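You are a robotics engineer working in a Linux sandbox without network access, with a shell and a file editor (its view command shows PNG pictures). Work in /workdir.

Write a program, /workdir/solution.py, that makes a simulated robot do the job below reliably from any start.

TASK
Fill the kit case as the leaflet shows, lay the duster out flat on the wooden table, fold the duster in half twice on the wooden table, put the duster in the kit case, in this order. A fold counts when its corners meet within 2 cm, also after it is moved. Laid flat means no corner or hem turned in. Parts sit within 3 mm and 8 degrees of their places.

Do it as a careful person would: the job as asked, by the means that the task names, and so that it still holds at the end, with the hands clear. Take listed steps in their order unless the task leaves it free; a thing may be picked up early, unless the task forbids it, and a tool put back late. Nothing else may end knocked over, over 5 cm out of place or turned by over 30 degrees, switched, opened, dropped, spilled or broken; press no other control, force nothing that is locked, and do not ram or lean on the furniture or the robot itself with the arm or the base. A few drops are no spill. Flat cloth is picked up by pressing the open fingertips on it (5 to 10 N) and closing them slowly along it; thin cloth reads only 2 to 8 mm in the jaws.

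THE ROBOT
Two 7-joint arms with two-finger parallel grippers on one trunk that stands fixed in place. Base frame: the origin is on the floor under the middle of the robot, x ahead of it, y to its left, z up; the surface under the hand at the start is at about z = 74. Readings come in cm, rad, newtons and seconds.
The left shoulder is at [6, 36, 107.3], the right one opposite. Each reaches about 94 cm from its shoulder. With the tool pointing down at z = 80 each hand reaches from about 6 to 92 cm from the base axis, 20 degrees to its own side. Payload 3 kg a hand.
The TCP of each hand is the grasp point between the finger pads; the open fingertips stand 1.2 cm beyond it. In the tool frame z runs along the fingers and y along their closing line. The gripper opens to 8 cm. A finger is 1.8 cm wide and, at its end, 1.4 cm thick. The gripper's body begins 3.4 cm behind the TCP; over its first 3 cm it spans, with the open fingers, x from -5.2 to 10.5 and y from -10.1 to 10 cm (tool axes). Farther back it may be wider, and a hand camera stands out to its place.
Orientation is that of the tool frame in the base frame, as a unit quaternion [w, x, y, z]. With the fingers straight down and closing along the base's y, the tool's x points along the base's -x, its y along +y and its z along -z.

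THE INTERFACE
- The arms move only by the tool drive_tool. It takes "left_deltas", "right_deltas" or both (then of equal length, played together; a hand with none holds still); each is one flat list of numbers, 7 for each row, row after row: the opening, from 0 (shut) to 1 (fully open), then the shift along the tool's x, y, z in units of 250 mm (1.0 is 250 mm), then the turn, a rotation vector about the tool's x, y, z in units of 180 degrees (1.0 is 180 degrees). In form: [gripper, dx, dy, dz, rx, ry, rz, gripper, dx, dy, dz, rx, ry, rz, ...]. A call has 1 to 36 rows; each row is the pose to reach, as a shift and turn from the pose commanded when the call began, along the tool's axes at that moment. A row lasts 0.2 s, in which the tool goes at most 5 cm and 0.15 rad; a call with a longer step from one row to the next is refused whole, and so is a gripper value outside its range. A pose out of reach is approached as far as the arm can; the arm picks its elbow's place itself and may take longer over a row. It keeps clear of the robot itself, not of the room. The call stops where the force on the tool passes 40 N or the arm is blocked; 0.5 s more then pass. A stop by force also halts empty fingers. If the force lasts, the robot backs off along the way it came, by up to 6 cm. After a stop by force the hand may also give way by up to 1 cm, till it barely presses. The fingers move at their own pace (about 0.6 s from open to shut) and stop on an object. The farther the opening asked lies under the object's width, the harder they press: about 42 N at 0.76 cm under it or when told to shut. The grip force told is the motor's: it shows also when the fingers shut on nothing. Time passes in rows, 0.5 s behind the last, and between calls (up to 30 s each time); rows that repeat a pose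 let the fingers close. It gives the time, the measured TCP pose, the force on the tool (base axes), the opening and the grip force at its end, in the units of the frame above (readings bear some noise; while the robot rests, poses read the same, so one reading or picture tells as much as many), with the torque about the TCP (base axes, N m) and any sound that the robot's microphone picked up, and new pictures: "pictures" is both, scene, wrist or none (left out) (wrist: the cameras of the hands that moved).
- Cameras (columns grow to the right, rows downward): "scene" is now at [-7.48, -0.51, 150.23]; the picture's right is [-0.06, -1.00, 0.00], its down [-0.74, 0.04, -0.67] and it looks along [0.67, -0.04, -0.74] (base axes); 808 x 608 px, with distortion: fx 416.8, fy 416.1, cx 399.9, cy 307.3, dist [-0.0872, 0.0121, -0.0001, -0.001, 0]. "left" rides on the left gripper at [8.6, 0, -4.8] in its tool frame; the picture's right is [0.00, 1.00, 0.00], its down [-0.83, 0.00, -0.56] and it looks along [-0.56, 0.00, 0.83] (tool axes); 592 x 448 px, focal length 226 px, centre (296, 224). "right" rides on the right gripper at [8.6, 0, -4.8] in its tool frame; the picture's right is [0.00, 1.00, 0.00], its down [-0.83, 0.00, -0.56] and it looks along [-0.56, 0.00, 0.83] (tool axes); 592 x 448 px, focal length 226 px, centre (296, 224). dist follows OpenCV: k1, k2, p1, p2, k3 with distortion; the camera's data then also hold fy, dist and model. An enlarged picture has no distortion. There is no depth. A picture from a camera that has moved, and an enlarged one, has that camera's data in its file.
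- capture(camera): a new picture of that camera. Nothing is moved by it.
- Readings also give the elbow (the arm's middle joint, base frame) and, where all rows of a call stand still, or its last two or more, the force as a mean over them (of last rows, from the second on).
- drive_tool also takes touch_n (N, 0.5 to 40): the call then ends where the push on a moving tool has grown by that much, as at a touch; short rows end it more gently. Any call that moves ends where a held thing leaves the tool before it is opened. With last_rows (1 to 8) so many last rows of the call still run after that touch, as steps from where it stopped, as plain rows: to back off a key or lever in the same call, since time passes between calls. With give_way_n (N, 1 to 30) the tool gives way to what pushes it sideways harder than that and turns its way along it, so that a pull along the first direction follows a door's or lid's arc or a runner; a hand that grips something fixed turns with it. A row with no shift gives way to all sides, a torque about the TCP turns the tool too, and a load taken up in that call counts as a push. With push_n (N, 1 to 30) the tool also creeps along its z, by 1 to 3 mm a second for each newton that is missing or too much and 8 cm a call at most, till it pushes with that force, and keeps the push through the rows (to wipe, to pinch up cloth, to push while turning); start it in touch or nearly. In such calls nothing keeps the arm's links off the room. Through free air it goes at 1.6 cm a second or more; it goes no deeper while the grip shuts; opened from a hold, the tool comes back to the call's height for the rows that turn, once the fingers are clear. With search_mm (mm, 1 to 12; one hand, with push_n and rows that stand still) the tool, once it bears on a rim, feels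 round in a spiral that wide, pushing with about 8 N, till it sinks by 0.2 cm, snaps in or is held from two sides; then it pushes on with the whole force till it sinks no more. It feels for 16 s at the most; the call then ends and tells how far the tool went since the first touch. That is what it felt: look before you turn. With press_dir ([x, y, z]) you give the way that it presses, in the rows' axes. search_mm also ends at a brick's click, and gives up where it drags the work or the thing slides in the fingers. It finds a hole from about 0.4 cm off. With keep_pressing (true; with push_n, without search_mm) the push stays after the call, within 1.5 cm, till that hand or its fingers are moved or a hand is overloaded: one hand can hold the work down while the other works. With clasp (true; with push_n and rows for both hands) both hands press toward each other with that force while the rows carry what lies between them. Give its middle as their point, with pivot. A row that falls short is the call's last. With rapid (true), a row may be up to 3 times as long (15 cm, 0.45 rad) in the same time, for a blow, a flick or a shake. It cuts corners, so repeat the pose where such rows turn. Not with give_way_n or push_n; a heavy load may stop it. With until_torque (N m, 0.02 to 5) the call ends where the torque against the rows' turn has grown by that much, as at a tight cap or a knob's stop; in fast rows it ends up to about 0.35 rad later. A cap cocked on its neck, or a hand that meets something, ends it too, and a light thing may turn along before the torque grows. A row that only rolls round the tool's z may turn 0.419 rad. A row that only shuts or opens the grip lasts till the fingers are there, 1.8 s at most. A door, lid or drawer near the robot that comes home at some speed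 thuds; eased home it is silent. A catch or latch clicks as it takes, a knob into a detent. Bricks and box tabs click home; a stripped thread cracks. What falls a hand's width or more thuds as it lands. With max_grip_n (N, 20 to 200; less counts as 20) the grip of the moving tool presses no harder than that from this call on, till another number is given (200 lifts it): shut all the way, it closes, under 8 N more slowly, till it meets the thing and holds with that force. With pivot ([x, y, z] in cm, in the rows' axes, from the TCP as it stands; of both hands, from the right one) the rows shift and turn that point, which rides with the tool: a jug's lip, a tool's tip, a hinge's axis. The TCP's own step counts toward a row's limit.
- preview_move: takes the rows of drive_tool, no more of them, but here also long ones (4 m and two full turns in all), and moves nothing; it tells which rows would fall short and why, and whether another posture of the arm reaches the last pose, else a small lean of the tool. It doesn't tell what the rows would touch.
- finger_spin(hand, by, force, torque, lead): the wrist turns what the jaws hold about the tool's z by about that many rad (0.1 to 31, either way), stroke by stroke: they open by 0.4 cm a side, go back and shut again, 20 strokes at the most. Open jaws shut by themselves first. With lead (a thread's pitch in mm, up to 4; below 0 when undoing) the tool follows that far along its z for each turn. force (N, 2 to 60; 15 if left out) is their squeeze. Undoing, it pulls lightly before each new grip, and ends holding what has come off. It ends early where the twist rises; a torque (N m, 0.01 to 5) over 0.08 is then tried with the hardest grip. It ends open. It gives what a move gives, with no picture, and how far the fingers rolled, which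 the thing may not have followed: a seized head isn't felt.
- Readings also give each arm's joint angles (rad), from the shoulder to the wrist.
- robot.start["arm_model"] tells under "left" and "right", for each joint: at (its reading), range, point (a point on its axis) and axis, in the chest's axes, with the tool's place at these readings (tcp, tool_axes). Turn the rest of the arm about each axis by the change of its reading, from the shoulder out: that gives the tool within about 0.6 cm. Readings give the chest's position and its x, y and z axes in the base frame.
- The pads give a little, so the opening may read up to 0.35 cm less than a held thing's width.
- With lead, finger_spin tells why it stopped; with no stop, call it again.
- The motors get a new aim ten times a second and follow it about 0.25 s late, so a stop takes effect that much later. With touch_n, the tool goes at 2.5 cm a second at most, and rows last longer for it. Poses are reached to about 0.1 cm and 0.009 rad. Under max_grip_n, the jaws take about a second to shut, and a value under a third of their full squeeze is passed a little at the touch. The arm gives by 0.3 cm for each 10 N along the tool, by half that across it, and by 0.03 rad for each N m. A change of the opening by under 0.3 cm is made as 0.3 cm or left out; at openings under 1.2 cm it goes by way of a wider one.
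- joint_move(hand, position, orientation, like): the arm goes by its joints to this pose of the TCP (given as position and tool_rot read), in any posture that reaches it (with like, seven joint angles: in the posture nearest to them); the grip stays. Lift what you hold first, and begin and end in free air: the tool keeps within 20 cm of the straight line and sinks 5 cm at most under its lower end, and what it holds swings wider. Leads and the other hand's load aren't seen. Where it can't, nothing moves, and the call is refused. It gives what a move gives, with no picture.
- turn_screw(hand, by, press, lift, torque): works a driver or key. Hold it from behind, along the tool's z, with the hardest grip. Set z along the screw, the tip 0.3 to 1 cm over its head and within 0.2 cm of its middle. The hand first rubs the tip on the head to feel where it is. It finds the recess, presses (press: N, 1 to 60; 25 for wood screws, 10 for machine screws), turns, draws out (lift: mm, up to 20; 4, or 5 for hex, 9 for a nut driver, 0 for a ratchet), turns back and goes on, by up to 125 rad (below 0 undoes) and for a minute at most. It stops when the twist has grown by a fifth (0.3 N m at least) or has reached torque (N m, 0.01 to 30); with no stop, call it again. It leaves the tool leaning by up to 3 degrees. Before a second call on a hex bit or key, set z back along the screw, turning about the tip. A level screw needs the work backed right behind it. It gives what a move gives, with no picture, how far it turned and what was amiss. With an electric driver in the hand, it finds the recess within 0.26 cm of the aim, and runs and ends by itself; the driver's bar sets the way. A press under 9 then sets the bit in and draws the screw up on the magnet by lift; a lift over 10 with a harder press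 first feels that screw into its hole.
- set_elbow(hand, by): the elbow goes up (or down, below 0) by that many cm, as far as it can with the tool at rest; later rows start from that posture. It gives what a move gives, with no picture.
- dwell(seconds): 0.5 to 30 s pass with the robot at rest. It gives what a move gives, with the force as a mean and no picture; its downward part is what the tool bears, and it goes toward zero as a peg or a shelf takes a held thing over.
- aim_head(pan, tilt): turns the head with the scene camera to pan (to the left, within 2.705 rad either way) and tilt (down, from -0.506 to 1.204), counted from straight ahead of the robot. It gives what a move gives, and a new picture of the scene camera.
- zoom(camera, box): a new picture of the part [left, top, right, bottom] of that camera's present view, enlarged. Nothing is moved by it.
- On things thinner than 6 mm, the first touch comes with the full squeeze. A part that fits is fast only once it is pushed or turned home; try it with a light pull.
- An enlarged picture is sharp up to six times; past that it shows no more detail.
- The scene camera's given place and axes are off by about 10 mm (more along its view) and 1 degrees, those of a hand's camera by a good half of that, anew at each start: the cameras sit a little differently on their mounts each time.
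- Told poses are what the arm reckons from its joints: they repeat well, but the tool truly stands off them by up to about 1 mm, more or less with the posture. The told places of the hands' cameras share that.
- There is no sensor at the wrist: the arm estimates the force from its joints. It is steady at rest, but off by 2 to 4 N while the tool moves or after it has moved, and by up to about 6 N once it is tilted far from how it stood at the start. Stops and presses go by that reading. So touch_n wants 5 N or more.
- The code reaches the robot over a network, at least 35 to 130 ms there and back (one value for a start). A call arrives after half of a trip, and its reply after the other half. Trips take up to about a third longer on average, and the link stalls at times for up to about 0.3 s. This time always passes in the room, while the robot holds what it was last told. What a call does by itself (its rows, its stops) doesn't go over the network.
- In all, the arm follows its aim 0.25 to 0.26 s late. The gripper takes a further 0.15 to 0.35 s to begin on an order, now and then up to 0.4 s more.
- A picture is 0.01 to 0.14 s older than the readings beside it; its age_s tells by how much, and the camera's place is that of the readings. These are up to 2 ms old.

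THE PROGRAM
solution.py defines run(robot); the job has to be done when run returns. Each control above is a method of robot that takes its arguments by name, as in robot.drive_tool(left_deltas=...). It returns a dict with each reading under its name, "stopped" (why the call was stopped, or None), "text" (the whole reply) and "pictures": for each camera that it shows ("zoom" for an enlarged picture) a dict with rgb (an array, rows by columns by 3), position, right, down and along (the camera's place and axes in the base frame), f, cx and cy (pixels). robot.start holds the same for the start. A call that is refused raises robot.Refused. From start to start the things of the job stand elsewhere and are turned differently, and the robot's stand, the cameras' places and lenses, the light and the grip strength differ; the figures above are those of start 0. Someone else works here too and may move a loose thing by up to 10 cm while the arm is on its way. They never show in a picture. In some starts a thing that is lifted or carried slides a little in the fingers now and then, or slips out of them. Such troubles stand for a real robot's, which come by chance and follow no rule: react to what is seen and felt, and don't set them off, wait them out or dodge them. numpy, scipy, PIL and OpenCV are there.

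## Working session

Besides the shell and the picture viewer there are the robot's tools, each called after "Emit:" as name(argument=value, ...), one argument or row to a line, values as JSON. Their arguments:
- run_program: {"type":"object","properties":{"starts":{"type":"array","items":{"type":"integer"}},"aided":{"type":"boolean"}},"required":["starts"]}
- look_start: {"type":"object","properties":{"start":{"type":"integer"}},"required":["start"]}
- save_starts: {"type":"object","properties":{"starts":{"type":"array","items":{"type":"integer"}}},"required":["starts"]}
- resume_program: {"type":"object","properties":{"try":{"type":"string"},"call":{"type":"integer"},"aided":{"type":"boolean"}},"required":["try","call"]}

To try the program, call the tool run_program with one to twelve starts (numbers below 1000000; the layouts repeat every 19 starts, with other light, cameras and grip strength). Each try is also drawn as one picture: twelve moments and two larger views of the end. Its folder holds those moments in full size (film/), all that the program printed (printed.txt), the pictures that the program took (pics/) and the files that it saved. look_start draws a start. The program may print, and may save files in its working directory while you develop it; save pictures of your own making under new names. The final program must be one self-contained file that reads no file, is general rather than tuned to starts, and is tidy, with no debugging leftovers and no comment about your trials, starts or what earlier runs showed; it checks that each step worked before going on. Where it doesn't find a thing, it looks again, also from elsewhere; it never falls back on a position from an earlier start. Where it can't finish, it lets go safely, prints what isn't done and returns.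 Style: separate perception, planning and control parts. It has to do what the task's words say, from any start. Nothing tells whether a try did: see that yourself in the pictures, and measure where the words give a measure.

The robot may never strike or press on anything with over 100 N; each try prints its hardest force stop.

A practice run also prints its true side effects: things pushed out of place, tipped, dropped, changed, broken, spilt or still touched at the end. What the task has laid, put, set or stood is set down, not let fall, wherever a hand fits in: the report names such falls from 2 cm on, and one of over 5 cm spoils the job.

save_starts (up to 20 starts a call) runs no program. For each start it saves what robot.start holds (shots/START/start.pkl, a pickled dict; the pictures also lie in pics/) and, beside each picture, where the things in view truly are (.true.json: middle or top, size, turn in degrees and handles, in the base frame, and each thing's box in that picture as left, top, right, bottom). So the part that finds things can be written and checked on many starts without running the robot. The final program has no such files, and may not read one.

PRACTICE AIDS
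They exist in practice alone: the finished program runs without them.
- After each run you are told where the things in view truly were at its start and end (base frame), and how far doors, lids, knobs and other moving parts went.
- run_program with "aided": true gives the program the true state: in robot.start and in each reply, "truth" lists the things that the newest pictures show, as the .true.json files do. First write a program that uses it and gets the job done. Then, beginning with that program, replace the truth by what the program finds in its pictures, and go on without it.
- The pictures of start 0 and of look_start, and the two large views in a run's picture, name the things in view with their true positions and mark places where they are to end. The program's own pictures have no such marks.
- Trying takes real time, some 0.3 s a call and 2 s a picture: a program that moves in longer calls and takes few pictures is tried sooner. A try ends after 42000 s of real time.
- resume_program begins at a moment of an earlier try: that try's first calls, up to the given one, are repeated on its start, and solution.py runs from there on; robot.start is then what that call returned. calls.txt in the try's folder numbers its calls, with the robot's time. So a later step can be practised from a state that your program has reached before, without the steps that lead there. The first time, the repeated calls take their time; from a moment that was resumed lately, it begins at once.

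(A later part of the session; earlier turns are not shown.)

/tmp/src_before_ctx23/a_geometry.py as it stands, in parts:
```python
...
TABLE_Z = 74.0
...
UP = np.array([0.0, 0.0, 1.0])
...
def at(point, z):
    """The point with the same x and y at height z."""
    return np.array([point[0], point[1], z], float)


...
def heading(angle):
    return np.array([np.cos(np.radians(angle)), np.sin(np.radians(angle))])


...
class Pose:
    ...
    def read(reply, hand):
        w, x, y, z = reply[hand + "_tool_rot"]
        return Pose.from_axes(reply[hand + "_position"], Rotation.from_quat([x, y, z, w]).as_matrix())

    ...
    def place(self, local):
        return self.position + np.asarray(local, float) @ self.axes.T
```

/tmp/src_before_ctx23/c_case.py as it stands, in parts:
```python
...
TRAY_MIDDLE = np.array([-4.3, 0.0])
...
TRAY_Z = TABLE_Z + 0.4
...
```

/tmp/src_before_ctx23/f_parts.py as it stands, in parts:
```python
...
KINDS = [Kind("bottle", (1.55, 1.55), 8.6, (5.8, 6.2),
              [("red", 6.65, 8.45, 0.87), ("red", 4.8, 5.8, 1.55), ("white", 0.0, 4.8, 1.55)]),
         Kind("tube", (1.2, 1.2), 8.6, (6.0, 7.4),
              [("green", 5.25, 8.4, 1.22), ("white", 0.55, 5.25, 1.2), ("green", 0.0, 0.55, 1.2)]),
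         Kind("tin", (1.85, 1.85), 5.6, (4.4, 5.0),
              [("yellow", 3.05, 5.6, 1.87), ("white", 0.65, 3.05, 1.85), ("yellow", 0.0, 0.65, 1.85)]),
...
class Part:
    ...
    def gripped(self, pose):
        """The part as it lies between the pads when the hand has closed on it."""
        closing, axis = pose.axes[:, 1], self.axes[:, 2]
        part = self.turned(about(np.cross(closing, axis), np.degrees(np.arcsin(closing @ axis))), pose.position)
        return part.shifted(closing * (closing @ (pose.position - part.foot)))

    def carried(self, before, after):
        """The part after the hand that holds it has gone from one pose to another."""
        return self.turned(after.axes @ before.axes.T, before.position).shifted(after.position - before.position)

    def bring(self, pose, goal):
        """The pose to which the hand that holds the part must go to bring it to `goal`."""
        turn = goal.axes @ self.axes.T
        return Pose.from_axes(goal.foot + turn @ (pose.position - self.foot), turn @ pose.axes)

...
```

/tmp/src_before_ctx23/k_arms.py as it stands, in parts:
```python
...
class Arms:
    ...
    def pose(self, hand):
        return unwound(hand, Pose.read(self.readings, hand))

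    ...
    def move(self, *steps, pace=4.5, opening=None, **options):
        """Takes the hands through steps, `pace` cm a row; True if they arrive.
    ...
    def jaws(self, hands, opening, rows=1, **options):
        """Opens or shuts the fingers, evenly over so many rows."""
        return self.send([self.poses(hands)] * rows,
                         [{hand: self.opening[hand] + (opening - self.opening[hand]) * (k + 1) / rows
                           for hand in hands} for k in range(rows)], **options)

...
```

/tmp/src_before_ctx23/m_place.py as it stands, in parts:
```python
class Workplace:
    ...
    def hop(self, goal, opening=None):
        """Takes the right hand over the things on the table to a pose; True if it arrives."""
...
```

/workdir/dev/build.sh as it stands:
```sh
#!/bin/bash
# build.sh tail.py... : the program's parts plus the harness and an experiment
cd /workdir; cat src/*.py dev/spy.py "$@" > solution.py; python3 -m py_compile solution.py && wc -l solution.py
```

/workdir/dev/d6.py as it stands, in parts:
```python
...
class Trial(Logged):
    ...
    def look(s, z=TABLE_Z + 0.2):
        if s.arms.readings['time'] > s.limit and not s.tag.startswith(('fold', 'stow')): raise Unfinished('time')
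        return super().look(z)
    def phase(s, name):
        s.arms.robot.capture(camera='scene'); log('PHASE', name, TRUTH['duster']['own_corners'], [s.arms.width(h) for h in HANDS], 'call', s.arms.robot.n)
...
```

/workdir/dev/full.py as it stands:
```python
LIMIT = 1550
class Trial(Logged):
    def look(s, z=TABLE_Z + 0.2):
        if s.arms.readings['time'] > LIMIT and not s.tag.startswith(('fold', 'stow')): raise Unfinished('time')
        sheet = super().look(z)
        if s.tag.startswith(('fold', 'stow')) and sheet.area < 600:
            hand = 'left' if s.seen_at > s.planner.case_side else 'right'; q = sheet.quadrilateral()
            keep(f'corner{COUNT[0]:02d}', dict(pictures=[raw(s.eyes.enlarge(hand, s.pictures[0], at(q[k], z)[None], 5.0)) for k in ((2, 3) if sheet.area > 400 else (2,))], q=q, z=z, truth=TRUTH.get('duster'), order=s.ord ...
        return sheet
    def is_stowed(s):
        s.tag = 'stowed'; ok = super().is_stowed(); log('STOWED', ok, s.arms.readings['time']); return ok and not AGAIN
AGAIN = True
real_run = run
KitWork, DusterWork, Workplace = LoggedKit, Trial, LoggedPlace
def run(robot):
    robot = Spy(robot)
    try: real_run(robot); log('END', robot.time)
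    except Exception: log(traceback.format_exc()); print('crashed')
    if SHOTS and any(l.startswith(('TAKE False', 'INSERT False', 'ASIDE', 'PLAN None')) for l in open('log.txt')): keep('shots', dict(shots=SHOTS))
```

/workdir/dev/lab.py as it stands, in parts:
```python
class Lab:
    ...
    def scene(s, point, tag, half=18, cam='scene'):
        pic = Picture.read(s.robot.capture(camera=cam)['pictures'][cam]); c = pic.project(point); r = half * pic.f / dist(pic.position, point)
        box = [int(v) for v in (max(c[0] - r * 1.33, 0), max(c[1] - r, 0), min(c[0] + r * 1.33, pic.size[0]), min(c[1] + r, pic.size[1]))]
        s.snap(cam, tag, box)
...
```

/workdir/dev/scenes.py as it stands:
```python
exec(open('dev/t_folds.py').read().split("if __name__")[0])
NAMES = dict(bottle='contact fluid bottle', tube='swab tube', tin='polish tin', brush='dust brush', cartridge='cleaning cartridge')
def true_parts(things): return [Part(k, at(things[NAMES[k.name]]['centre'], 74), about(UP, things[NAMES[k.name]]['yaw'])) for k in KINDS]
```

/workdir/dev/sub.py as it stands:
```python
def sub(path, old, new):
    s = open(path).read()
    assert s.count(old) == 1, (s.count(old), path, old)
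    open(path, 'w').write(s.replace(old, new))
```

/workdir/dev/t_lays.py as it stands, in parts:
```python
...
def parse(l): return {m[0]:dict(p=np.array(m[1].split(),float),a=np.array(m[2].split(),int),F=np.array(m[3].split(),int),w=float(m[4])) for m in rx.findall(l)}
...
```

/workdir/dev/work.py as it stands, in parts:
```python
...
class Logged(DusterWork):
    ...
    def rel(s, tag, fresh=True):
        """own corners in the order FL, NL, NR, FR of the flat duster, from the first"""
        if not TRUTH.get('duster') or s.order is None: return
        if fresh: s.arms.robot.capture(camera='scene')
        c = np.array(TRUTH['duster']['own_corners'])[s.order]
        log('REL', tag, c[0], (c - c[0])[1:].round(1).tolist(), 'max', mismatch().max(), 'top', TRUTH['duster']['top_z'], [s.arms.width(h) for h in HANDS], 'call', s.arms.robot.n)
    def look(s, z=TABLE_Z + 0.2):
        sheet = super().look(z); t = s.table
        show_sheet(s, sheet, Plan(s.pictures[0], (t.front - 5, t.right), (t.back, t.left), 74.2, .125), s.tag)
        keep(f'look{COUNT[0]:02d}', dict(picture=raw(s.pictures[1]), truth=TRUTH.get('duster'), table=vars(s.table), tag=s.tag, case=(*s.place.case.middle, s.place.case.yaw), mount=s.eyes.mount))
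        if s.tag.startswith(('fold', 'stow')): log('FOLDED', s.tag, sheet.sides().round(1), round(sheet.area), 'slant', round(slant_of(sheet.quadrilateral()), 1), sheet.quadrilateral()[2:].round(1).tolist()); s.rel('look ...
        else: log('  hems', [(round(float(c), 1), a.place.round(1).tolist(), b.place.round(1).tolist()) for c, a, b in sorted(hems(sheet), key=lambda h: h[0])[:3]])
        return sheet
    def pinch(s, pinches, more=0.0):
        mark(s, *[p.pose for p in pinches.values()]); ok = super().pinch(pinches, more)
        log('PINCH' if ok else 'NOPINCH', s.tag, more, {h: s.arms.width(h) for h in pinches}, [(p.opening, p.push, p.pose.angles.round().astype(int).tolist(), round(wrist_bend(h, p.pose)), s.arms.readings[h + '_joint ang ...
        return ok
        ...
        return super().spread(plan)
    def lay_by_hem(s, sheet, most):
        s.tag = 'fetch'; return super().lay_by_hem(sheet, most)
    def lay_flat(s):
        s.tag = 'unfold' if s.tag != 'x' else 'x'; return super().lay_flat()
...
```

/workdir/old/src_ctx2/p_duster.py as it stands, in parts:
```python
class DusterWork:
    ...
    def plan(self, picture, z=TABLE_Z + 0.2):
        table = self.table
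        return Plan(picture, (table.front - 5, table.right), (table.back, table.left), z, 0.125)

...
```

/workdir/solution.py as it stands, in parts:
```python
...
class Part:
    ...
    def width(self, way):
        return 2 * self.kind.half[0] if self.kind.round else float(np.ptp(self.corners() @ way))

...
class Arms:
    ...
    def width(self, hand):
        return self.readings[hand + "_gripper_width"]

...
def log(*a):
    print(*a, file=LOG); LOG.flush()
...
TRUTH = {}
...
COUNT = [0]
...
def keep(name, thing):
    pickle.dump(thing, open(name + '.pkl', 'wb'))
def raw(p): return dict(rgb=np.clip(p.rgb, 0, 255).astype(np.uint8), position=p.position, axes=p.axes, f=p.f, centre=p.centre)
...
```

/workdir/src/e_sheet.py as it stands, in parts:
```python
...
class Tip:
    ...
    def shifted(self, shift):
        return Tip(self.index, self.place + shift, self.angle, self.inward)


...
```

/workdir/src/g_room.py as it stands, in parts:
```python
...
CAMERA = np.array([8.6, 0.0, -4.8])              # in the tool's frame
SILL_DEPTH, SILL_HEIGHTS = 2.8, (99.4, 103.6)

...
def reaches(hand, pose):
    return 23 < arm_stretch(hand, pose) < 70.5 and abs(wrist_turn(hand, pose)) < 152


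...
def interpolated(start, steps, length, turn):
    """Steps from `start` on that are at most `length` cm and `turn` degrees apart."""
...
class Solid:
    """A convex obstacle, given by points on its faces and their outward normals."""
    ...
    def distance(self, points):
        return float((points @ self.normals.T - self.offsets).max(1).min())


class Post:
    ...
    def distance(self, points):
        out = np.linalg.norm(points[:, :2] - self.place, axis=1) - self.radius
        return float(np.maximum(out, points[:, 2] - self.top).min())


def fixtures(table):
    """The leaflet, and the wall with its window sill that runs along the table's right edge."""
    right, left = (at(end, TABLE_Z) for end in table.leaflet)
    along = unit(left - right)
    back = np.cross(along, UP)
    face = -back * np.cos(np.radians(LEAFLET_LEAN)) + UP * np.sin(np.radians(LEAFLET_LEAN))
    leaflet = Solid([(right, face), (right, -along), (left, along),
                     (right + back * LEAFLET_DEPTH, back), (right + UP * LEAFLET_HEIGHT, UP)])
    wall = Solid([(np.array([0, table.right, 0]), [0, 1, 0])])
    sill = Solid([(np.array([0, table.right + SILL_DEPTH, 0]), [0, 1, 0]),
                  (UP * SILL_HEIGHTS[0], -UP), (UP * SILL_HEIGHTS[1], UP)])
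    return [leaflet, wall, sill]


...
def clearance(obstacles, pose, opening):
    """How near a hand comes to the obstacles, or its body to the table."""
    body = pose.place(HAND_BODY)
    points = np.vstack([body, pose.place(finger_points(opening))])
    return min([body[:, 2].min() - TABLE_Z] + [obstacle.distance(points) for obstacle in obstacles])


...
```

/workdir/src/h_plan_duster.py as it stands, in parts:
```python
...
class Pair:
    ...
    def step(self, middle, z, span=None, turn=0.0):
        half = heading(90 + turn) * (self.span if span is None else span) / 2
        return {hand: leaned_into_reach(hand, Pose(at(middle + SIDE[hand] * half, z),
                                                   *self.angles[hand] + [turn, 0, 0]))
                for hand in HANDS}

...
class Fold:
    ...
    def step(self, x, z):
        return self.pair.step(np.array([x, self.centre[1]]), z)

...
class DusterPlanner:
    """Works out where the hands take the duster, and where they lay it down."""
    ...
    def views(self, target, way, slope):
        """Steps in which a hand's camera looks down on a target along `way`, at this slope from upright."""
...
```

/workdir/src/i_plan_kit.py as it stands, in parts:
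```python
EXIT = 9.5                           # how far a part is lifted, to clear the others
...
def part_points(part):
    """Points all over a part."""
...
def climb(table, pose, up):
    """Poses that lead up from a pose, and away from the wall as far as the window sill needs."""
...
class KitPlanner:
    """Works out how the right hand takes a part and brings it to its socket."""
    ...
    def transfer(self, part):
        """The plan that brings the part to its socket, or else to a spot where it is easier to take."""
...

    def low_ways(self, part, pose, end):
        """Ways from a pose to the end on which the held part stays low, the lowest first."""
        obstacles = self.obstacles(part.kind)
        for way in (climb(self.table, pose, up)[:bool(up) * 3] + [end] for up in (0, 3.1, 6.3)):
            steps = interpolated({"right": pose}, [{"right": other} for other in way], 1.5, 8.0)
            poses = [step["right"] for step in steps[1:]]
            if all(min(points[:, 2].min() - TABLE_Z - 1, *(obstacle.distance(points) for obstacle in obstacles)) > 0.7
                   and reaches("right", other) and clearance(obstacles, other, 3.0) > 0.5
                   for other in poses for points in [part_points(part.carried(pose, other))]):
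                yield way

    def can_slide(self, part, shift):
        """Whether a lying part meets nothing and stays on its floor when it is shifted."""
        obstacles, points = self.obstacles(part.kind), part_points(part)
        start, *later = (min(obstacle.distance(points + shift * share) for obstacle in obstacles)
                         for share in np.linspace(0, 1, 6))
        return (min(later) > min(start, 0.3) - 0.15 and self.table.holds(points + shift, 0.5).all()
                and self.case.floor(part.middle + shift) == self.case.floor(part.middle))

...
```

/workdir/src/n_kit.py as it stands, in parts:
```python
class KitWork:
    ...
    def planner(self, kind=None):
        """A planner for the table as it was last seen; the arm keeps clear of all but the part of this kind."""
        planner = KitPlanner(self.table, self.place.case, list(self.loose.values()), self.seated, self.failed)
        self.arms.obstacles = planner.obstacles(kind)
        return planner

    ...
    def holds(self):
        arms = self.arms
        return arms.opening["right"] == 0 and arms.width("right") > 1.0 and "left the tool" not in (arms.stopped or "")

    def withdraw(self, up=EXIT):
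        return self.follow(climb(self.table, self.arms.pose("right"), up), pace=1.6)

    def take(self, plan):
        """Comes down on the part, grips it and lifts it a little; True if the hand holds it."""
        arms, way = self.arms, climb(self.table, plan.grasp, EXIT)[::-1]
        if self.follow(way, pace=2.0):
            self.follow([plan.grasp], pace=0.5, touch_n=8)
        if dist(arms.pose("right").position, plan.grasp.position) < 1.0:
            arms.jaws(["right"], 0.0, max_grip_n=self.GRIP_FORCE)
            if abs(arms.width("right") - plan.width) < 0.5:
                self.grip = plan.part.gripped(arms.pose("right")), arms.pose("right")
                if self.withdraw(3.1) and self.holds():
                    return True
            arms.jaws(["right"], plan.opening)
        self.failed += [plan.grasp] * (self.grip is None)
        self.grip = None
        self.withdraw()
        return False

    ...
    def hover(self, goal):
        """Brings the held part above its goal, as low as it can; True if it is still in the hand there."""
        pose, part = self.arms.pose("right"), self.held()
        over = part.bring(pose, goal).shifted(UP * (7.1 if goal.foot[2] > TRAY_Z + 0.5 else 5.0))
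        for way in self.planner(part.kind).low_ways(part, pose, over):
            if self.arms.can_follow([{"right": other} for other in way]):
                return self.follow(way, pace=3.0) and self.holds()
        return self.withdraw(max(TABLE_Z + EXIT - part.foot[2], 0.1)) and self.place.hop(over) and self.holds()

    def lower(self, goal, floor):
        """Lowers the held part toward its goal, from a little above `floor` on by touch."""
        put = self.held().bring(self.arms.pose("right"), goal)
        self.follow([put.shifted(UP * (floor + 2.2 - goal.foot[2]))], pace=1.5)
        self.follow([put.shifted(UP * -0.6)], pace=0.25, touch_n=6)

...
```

```bash
cd /workdir && cat > /tmp/e3.py <<'EOF'
exec(open('dev/sub.py').read())
K, N = 'src/i_plan_kit.py', 'src/n_kit.py'
sub(N, '''                if self.withdraw(3.1) and self.holds():
                    return True
            arms.jaws(["right"], plan.opening)
        self.failed += [plan.grasp] * (self.grip is None)
        self.grip = None
''', '''                self.withdraw(3.1)
                return self.still_holds()
            arms.jaws(["right"], plan.opening)
        self.failed.append(plan.grasp)
''')
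sub(N, '''    def take(self, plan):''', '''    def still_holds(self):
        """Whether the part is in the hand; if it isn't, the hand is taken up out of the way."""
        held = self.holds()
        if not held:
            self.withdraw()
        return held

    def take(self, plan):''')
s = open(N).read(); a, b = s.index('        pose, part = self.arms.pose("right"), self.held()\n'), s.index('    def lower(')
s = s[:a] + '''        pose, part = self.arms.pose("right"), self.held()
        over = part.bring(pose, goal).shifted(UP * 7.1)
        way = next(filter(self.arms.can_follow, self.planner(part.kind).low_ways(part, pose, over)), None)
        if way:
            arrived = self.arms.move(*way, pace=3.0)
        else:
            arrived = self.withdraw(max(TABLE_Z + EXIT - part.foot[2], 0.1)) and self.place.hop(over)
        return self.still_holds() and arrived

''' + s[b:]
open(N, 'w').write(s)
s = open(K).read(); a, b = s.index('    def low_ways('), s.index('    def can_slide(')
s = s[:a] + '''    def low_ways(self, part, start, end):
        """Lists of steps from one pose to another on which the held part stays low, the lowest first."""
        obstacles = self.obstacles(part.kind)

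        def is_clear(pose):
            points = part_points(part.carried(start, pose))
            return (points[:, 2].min() > TABLE_Z + 1.5 and min(other.distance(points) for other in obstacles) > 1.0
                    and reaches("right", pose) and clearance(obstacles, pose, 3.0) > 0.5)

        for up in (0, 3.1, 6.3):
            way = [{"right": pose} for pose in (*climb(self.table, start, up), end)]
            if all(is_clear(step["right"]) for step in interpolated({"right": start}, way, 1.5, 8.0)[1:]):
                yield way

''' + s[b:]
open(K, 'w').write(s)
sub('src/g_room.py', 'wall = Solid([(np.array([0, table.right, 0]), [0, 1, 0])])', 'wall = Solid([(np.array([0, table.right - WALL_GAP, 0]), [0, 1, 0])])')
sub('src/g_room.py', 'SILL_DEPTH, SILL_HEIGHTS = 2.8, (99.4, 103.6)', 'WALL_GAP, SILL_DEPTH, SILL_HEIGHTS = 0.8, 2.8, (99.4, 103.6)')
EOF
python3 /tmp/e3.py && sed -n 24,52p src/d_table.py && ls dev/*.py | tr '\n' ' ' && sed -n 1,40p dev/t_lie.py
```

```text
class Table:
    """The edges of the table top, and the foot of the leaflet that stands on it."""

    def __init__(self, pictures):
        plans = [Plan(picture, (10, -100), (130, 80), TABLE_Z, 0.3) for picture in pictures]
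        wood = np.any([is_wood(plan.rgb) & plan.seen for plan in plans], axis=0)
        wood = ndimage.binary_opening(wood, iterations=3)
        wood &= largest_patch(ndimage.binary_dilation(wood, iterations=10))
        places = plans[0].places
        rows, columns = (np.flatnonzero(wood.sum(axis) > 40) for axis in (1, 0))
        self.found = len(rows) > 100 and len(columns) > 300
        if not self.found:
            return
        self.front = places[int(np.percentile(wood[:, columns].argmax(0), 60)), 0, 0]
        self.back = places[rows[-1], 0, 0]
        self.left = places[0, columns[-1], 1]
        inside = columns[0] + 5      # the wood goes on into the wall's shade, where only its tint tells it
        tint = np.min([blueness(plan.rgb) * plan.seen for plan in plans], axis=0)[wood[:, inside], :inside]
        wall = np.percentile(tint, 35, axis=0) > 0.65 * blueness(WOOD)
        self.right = places[0, np.flatnonzero(wall).max(initial=0), 1] + plans[0].cell / 2
        paper = sum(plan.seen * (brightness(plan.rgb) > 135) * (np.abs(hues(plan.rgb)[..., 1]) < 0.17)
                    for plan in plans) / np.maximum(sum(plan.seen * 1.0 for plan in plans), 1)
        self.leaflet, match = self.match_leaflet(plans[0], paper * self.holds(places, 1.0))
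        self.found = match > 0.3

    def holds(self, points, margin=0.0):
        low, high = np.array([self.front, self.right]), np.array([self.back, self.left])
        return np.all((points[..., :2] > low + margin) & (points[..., :2] < high - margin), axis=-1)

dev/base.py dev/brief.py dev/c1.py dev/c10.py dev/c11.py dev/c12.py dev/c13.py dev/c14.py dev/c15.py dev/c16.py dev/c17.py dev/c18.py dev/c19.py dev/c2.py dev/c20.py dev/c21.py dev/c22.py dev/c23.py dev/c24.py dev/c25.py dev/c26.py dev/c27.py dev/c28.py dev/c3.py dev/c30.py dev/c31.py dev/c4.py dev/c5.py dev/c6.py dev/c7.py dev/c8.py dev/c9.py dev/cam.py dev/cl.py dev/crop.py dev/d1.py dev/d2.py dev/d3.py dev/d4.py dev/d4lab.py dev/d5.py dev/d6.py dev/e1.py dev/e2.py dev/e3.py dev/e4.py dev/e5.py dev/e6.py dev/f1.py dev/f2.py dev/f3.py dev/find_held.py dev/full.py dev/g1.py dev/k1.py dev/k2.py dev/k3.py dev/kfail.py dev/kit.py dev/kitdata.py dev/kseq.py dev/lab.py dev/lays.py dev/mk.py dev/mksheets.py dev/mont.py dev/p1.py dev/pairs.py dev/pick.py dev/pinchstat.py dev/r.py dev/r1.py dev/r2.py dev/r3.py dev/r4.py dev/r5.py dev/r6.py dev/r7.py dev/resume.py dev/s1.py dev/scenes.py dev/seq.py dev/setup_now.py dev/setups.py dev/shots.py dev/signed.py dev/spy.py dev/strip.py dev/sub.py dev/t_away.py dev/t_bias.py dev/t_brush.py dev/t_cal.py dev/t_cl.py dev/t_cl2.py dev/t_cl3.py dev/t_cl4.py dev/t_cl5.py dev/t_clean.py dev/t_corner.py dev/t_defect.py dev/t_f1.py dev/t_f1b.py dev/t_f2.py dev/t_fold1.py dev/t_fold2.py dev/t_folds.py dev/t_hem2.py dev/t_hem3.py dev/t_hem4.py dev/t_hem5.py dev/t_hem6.py dev/t_hemfit.py dev/t_k1.py dev/t_k10.py dev/t_k11.py dev/t_k12.py dev/t_k2.py dev/t_k3.py dev/t_k4.py dev/t_k5.py dev/t_k6.py dev/t_k7.py dev/t_k8.py dev/t_k9.py dev/t_kit.py dev/t_land.py dev/t_layout.py dev/t_lays.py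 dev/t_lie.py dev/t_marks.py dev/t_multi.py dev/t_none.py dev/t_off.py dev/t_p0.py dev/t_p1.py dev/t_p2.py dev/t_pairs.py dev/t_ph.py dev/t_plan.py dev/t_plans.py dev/t_plat.py dev/t_prof.py dev/t_q6.py dev/t_replay.py dev/t_samp.py dev/t_scoop.py dev/t_sheet.py dev/t_side.py dev/t_sill.py dev/t_smooth.py dev/t_spread.py dev/t_sq.py dev/t_step.py dev/t_tab2.py dev/t_tab3.py dev/t_table.py dev/t_table0.py dev/t_tipfit.py dev/t_tips.py dev/t_trans.py dev/t_tray.py dev/t_tuck.py dev/t_wall.py dev/t_why.py dev/tops.py dev/work.py dev/x_cloth.py exec(open('dev/scenes.py').read())
rng = np.random.default_rng(int(sys.argv[1])); res = []
for n in range(int(sys.argv[2])):
    i = rng.integers(19); T, case, things = scene(i); T.right += .15; ps = true_parts(things); k = int(sys.argv[3]) if sys.argv[3:] else rng.integers(5); kind = KINDS[k]
    d = np.array(things['duster']['centre'])[:2]
    while True:
        s = rng.random() ** 1.5; mid = ps[k].foot[:2] * (1 - s) + case.socket(kind.name)[:2] * s + rng.normal(0, 4, 2)
        A = attitudes(kind, True); p = A[rng.integers(len(A))]; p = p.shifted(at(mid - p.middle[:2], case.floor(mid)))
        P = KitPlanner(T, case, ps[k + 1:] + [p], KINDS[:k], [])
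        pts = p.place([[0, 0, z] for z in np.linspace(0, kind.height, 6)])
        if min(o.distance(pts) for o in P.obstacles(kind)) > (kind.half[0] if p.width(UP) < 5 else 1) + .1 and T.holds(pts, 1).all(): break
    parts = {q.kind: q for q in ps[k + 1:] + [p]}; out = []; t = time.time()
    for _ in range(14):
        P = KitPlanner(T, case, list(parts.values()), KINDS[:k], []); plan = P.transfer(parts[kind]); q = parts[kind]
        stroke = not plan and q.tilt > 45 and P.nudge(q)
        if stroke:
            a = q.axes[:, 2]; sh = stroke[1]; parts[kind] = q.shifted((sh + a * (a @ sh)) / 2 if kind.round else sh); out.append(f'N{sh[:2].round()}p{stroke[0].angles[1]:.0f}'); continue
        plan = plan or P.make_way_for(parts[kind])
        if not plan: out.append('NONE'); break
        put = plan.part.gripped(plan.grasp).bring(plan.grasp, plan.goal)
        out.append(f"{plan.part.kind.name[:3]}{'' if plan.in_socket else '*' if plan.goal.tilt < 45 else '_'} p{plan.grasp.angles[1]:.0f}>{put.angles[1]:.0f}"); parts[plan.part.kind] = plan.goal
        if plan.in_socket: break
    res.append(bool(plan and plan.in_socket))
    if not res[-1] or sys.argv[3:]: print(i, p.width(UP).__round__(), kind.name, 'wall', round(p.middle[1] - T.right, 1), 'case', case.local(p.middle).round(), 'dir', round(bearing(p.axes[:, 2])), out, round(time.time() - t, 1))
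print(np.mean(res))
```

```bash
cd /workdir && cat > dev/t_low.py <<'EOF'
exec(open('dev/scenes.py').read())
for i in range(19):
    T, case, things = scene(i); ps = true_parts(things); out = []; t = time.time()
    for k in range(5):
        P = KitPlanner(T, case, ps[k:], KINDS[:k], []); plan = P.transfer(ps[k])
        if not plan: out.append('none'); continue
        start = climb(T, plan.grasp, 3.1)[-1]; part = ps[k].gripped(plan.grasp).carried(plan.grasp, start); over = part.bring(start, plan.goal).shifted(UP * 7.1)
        t1 = time.time(); way = next(P.low_ways(part, start, over), None); out.append((way and len(way) - 1, round(time.time() - t1, 1)))
    D = DusterPlanner(T, case); V = []
    for slant, corner in ((D.strip_slant - 3, at(np.array([T.front - 2.8, D.strip_end]) + heading(D.strip_slant + 90) * 33, 74)), (0, case.place(TRAY_MIDDLE + [-8.2, 8.2], TRAY_Z))):
        for slope in (1.0, -0.7):
            v = D.views(corner, heading(135 + slant) * np.sign(slope), abs(slope)); V.append((len(v), v and [(h[0], p.position.round().astype(int).tolist(), round(p.yaw)) for h, p in v[0].items()][0]))
    print(i, round(T.front), out, V)
EOF
python3 dev/t_low.py | sed 's/np.float64//g' | cut -c1-260
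```

```text
0 35 [(1, 0.0), (1, 0.0), (1, 0.0), (1, 0.0), (1, 0.0)] [(14, ('r', [44, 8, 88], 121)), (8, ('l', [35, 22, 91], -59)), (9, ('r', [49, -33, 88], 135)), (17, ('r', [38, -21, 91], -45))]
1 35 [(1, 0.0), (2, 0.0), (2, 0.0), (1, 0.0), (None, 0.0)] [(15, ('r', [44, 7, 88], 121)), (9, ('l', [35, 20, 91], -59)), (9, ('r', [49, -43, 88], 135)), (15, ('r', [38, -31, 91], -45))]
2 30 [(1, 0.0), (1, 0.0), (1, 0.0), (1, 0.0), (None, 0.0)] [(14, ('r', [41, 5, 88], 114)), (8, ('l', [35, 19, 91], -66)), (9, ('r', [44, -38, 88], 135)), (13, ('r', [27, -21, 102], -45))]
3 40 [(1, 0.0), (1, 0.0), (None, 0.1), (1, 0.0), (None, 0.0)] [(12, ('r', [49, 13, 88], 121)), (10, ('l', [40, 27, 91], -59)), (9, ('r', [54, -28, 88], 135)), (17, ('r', [43, -16, 91], -45))]
4 30 [(2, 0.0), (1, 0.0), (2, 0.0), (1, 0.0), (None, 0.1)] [(14, ('r', [41, 5, 88], 114)), (8, ('l', [35, 19, 91], -66)), (9, ('r', [44, -38, 88], 135)), (13, ('r', [27, -21, 102], -45))]
5 30 [(2, 0.1), (1, 0.0), (1, 0.0), (1, 0.0), (None, 0.1)] [(14, ('r', [41, 5, 88], 114)), (8, ('l', [35, 19, 91], -66)), (9, ('r', [44, -48, 88], 135)), (9, ('l', [30, -33, 97], -45))]
6 40 [(2, 0.1), (2, 0.1), (1, 0.0), (1, 0.0), (1, 0.0)] [(12, ('r', [49, 13, 88], 121)), (10, ('l', [40, 27, 91], -59)), (9, ('r', [54, -28, 88], 135)), (17, ('r', [43, -16, 91], -45))]
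7 45 [(1, 0.0), (1, 0.0), (1, 0.0), (1, 0.0), (None, 0.0)] [(12, ('r', [54, 8, 88], 121)), (12, ('l', [45, 22, 91], -59)), (9, ('r', [59, -33, 88], 135)), (18, ('r', [48, -21, 91], -45))]
8 30 [(1, 0.0), (1, 0.0), (1, 0.0), (1, 0.0), (1, 0.0)] [(12, ('r', [41, 14, 88], 114)), (5, ('l', [37, 31, 91], -41)), (12, ('r', [44, -28, 88], 135)), (15, ('r', [33, -16, 91], -45))]
9 40 [(None, 0.0), (1, 0.0), (1, 0.0), (1, 0.0), (1, 0.0)] [(13, ('r', [49, 8, 88], 121)), (12, ('l', [40, 22, 91], -59)), (9, ('r', [54, -33, 88], 135)), (18, ('r', [43, -21, 91], -45))]
10 35 [(1, 0.0), (1, 0.0), (2, 0.0), (None, 0.0), (1, 0.0)] [(14, ('r', [44, 8, 88], 121)), (8, ('l', [35, 22, 91], -59)), (9, ('r', [49, -33, 88], 135)), (17, ('r', [38, -21, 91], -45))]
11 35 [(1, 0.0), (1, 0.0), (2, 0.0), (1, 0.0), (1, 0.0)] [(15, ('r', [44, 7, 88], 121)), (9, ('l', [35, 20, 91], -59)), (9, ('r', [49, -38, 88], 135)), (16, ('r', [38, -26, 91], -45))]
12 30 [(1, 0.0), (1, 0.0), (1, 0.0), (1, 0.0), (1, 0.0)] [(14, ('r', [41, 5, 88], 114)), (8, ('l', [35, 19, 91], -66)), (9, ('r', [44, -38, 88], 135)), (13, ('r', [27, -21, 102], -45))]
13 30 [(1, 0.0), (2, 0.0), (1, 0.0), (1, 0.0), (1, 0.0)] [(14, ('r', [41, 5, 88], 114)), (8, ('l', [35, 19, 91], -66)), (9, ('r', [44, -48, 88], 135)), (9, ('l', [30, -33, 97], -45))]
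14 40 [(2, 0.0), (1, 0.0), (1, 0.0), (1, 0.0), (None, 0.0)] [(12, ('r', [49, 13, 88], 121)), (10, ('l', [40, 27, 91], -59)), (9, ('r', [54, -28, 88], 135)), (17, ('r', [43, -16, 91], -45))]
15 25 [(None, 0.0), (1, 0.0), (1, 0.0), (1, 0.0), (1, 0.0)] [(12, ('r', [39, 9, 88], 108)), (6, ('l', [37, 26, 91], -47)), (11, ('r', [39, -33, 88], 135)), (12, ('l', [28, -21, 91], -45))]
16 40 [(1, 0.0), (1, 0.0), (1, 0.0), (1, 0.0), (1, 0.0)] [(12, ('r', [49, 13, 88], 121)), (10, ('l', [40, 27, 91], -59)), (9, ('r', [54, -28, 88], 135)), (17, ('r', [43, -16, 91], -45))]
17 25 [(1, 0.0), (1, 0.0), (1, 0.0), (1, 0.0), (1, 0.0)] [(12, ('r', [39, 9, 88], 108)), (6, ('l', [37, 26, 91], -47)), (9, ('r', [39, -43, 88], 135)), (9, ('l', [28, -31, 91], -45))]
18 40 [(None, 0.0), (1, 0.0), (1, 0.0), (1, 0.0), (1, 0.0)] [(12, ('r', [49, 13, 88], 121)), (10, ('l', [40, 27, 91], -59)), (9, ('r', [54, -28, 88], 135)), (17, ('r', [43, -16, 91], -45))]
```

```bash
cd /workdir && cat > /tmp/e4.py <<'EOF'
exec(open('dev/sub.py').read())
W = 'dev/work.py'
sub(W, '''    def lay_by_hem(s, sheet, most):
        s.tag = 'fetch'; return super().lay_by_hem(sheet, most)
''', '''    def lay_by_hem(s, sheet):
        s.tag = 'fetch'; return super().lay_by_hem(sheet)
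    def seen_reach(s, corner, outward, slope):
        r = super().seen_reach(corner, outward, slope); log('REACH', slope, r and round(r - corner[:2] @ outward, 2))
        keep(f'reach{COUNT[0]:02d}_{int(slope > 0)}', dict(picture=raw(s.pictures[-1]), truth=TRUTH.get('duster'), corner=corner, outward=outward, order=s.order)); return r
    def corners_meet(s, sheet, floor):
        ok = super().corners_meet(sheet, floor); log('MEET', ok); s.rel('met', False); return ok
''')
sub(W, '''s.tag, more, {h: s.arms.width(h) for h in pinches},''', '''s.tag, more, {h: s.arms.width(h) for h in pinches}, 'g', list(s.gathered.values()),''')
s = open('dev/full.py').read(); a, b = s.index("        sheet = super().look(z)"), s.index("    def is_stowed")
open('dev/full.py', 'w').write(s[:a] + "        return super().look(z)\n" + s[b:])
EOF
python3 /tmp/e4.py && dev/build.sh dev/work.py dev/kit.py dev/full.py && python3 -c "
import ast,sys; src=open('solution.py').read(); t=ast.parse(src)
import builtins
names={n.id for n in ast.walk(t) if isinstance(n,ast.Name) and isinstance(n.ctx,ast.Load)}
defs={n.id for n in ast.walk(t) if isinstance(n,ast.Name) and not isinstance(n.ctx,ast.Load)}|{n.name for n in ast.walk(t) if isinstance(n,(ast.FunctionDef,ast.ClassDef))}|{n.arg for n in ast.walk(t) if isinstance(n,ast.arg)}|{(a.asname or a.name) for n in ast.walk(t) if isinstance(n,(ast.Import,ast.ImportFrom)) for a in n.names}|set(dir(builtins))|{n.name for n in ast.walk(t) if isinstance(n,ast.ExceptHandler)}
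print(names-defs)"
```

```text
2957 solution.py
set()
```

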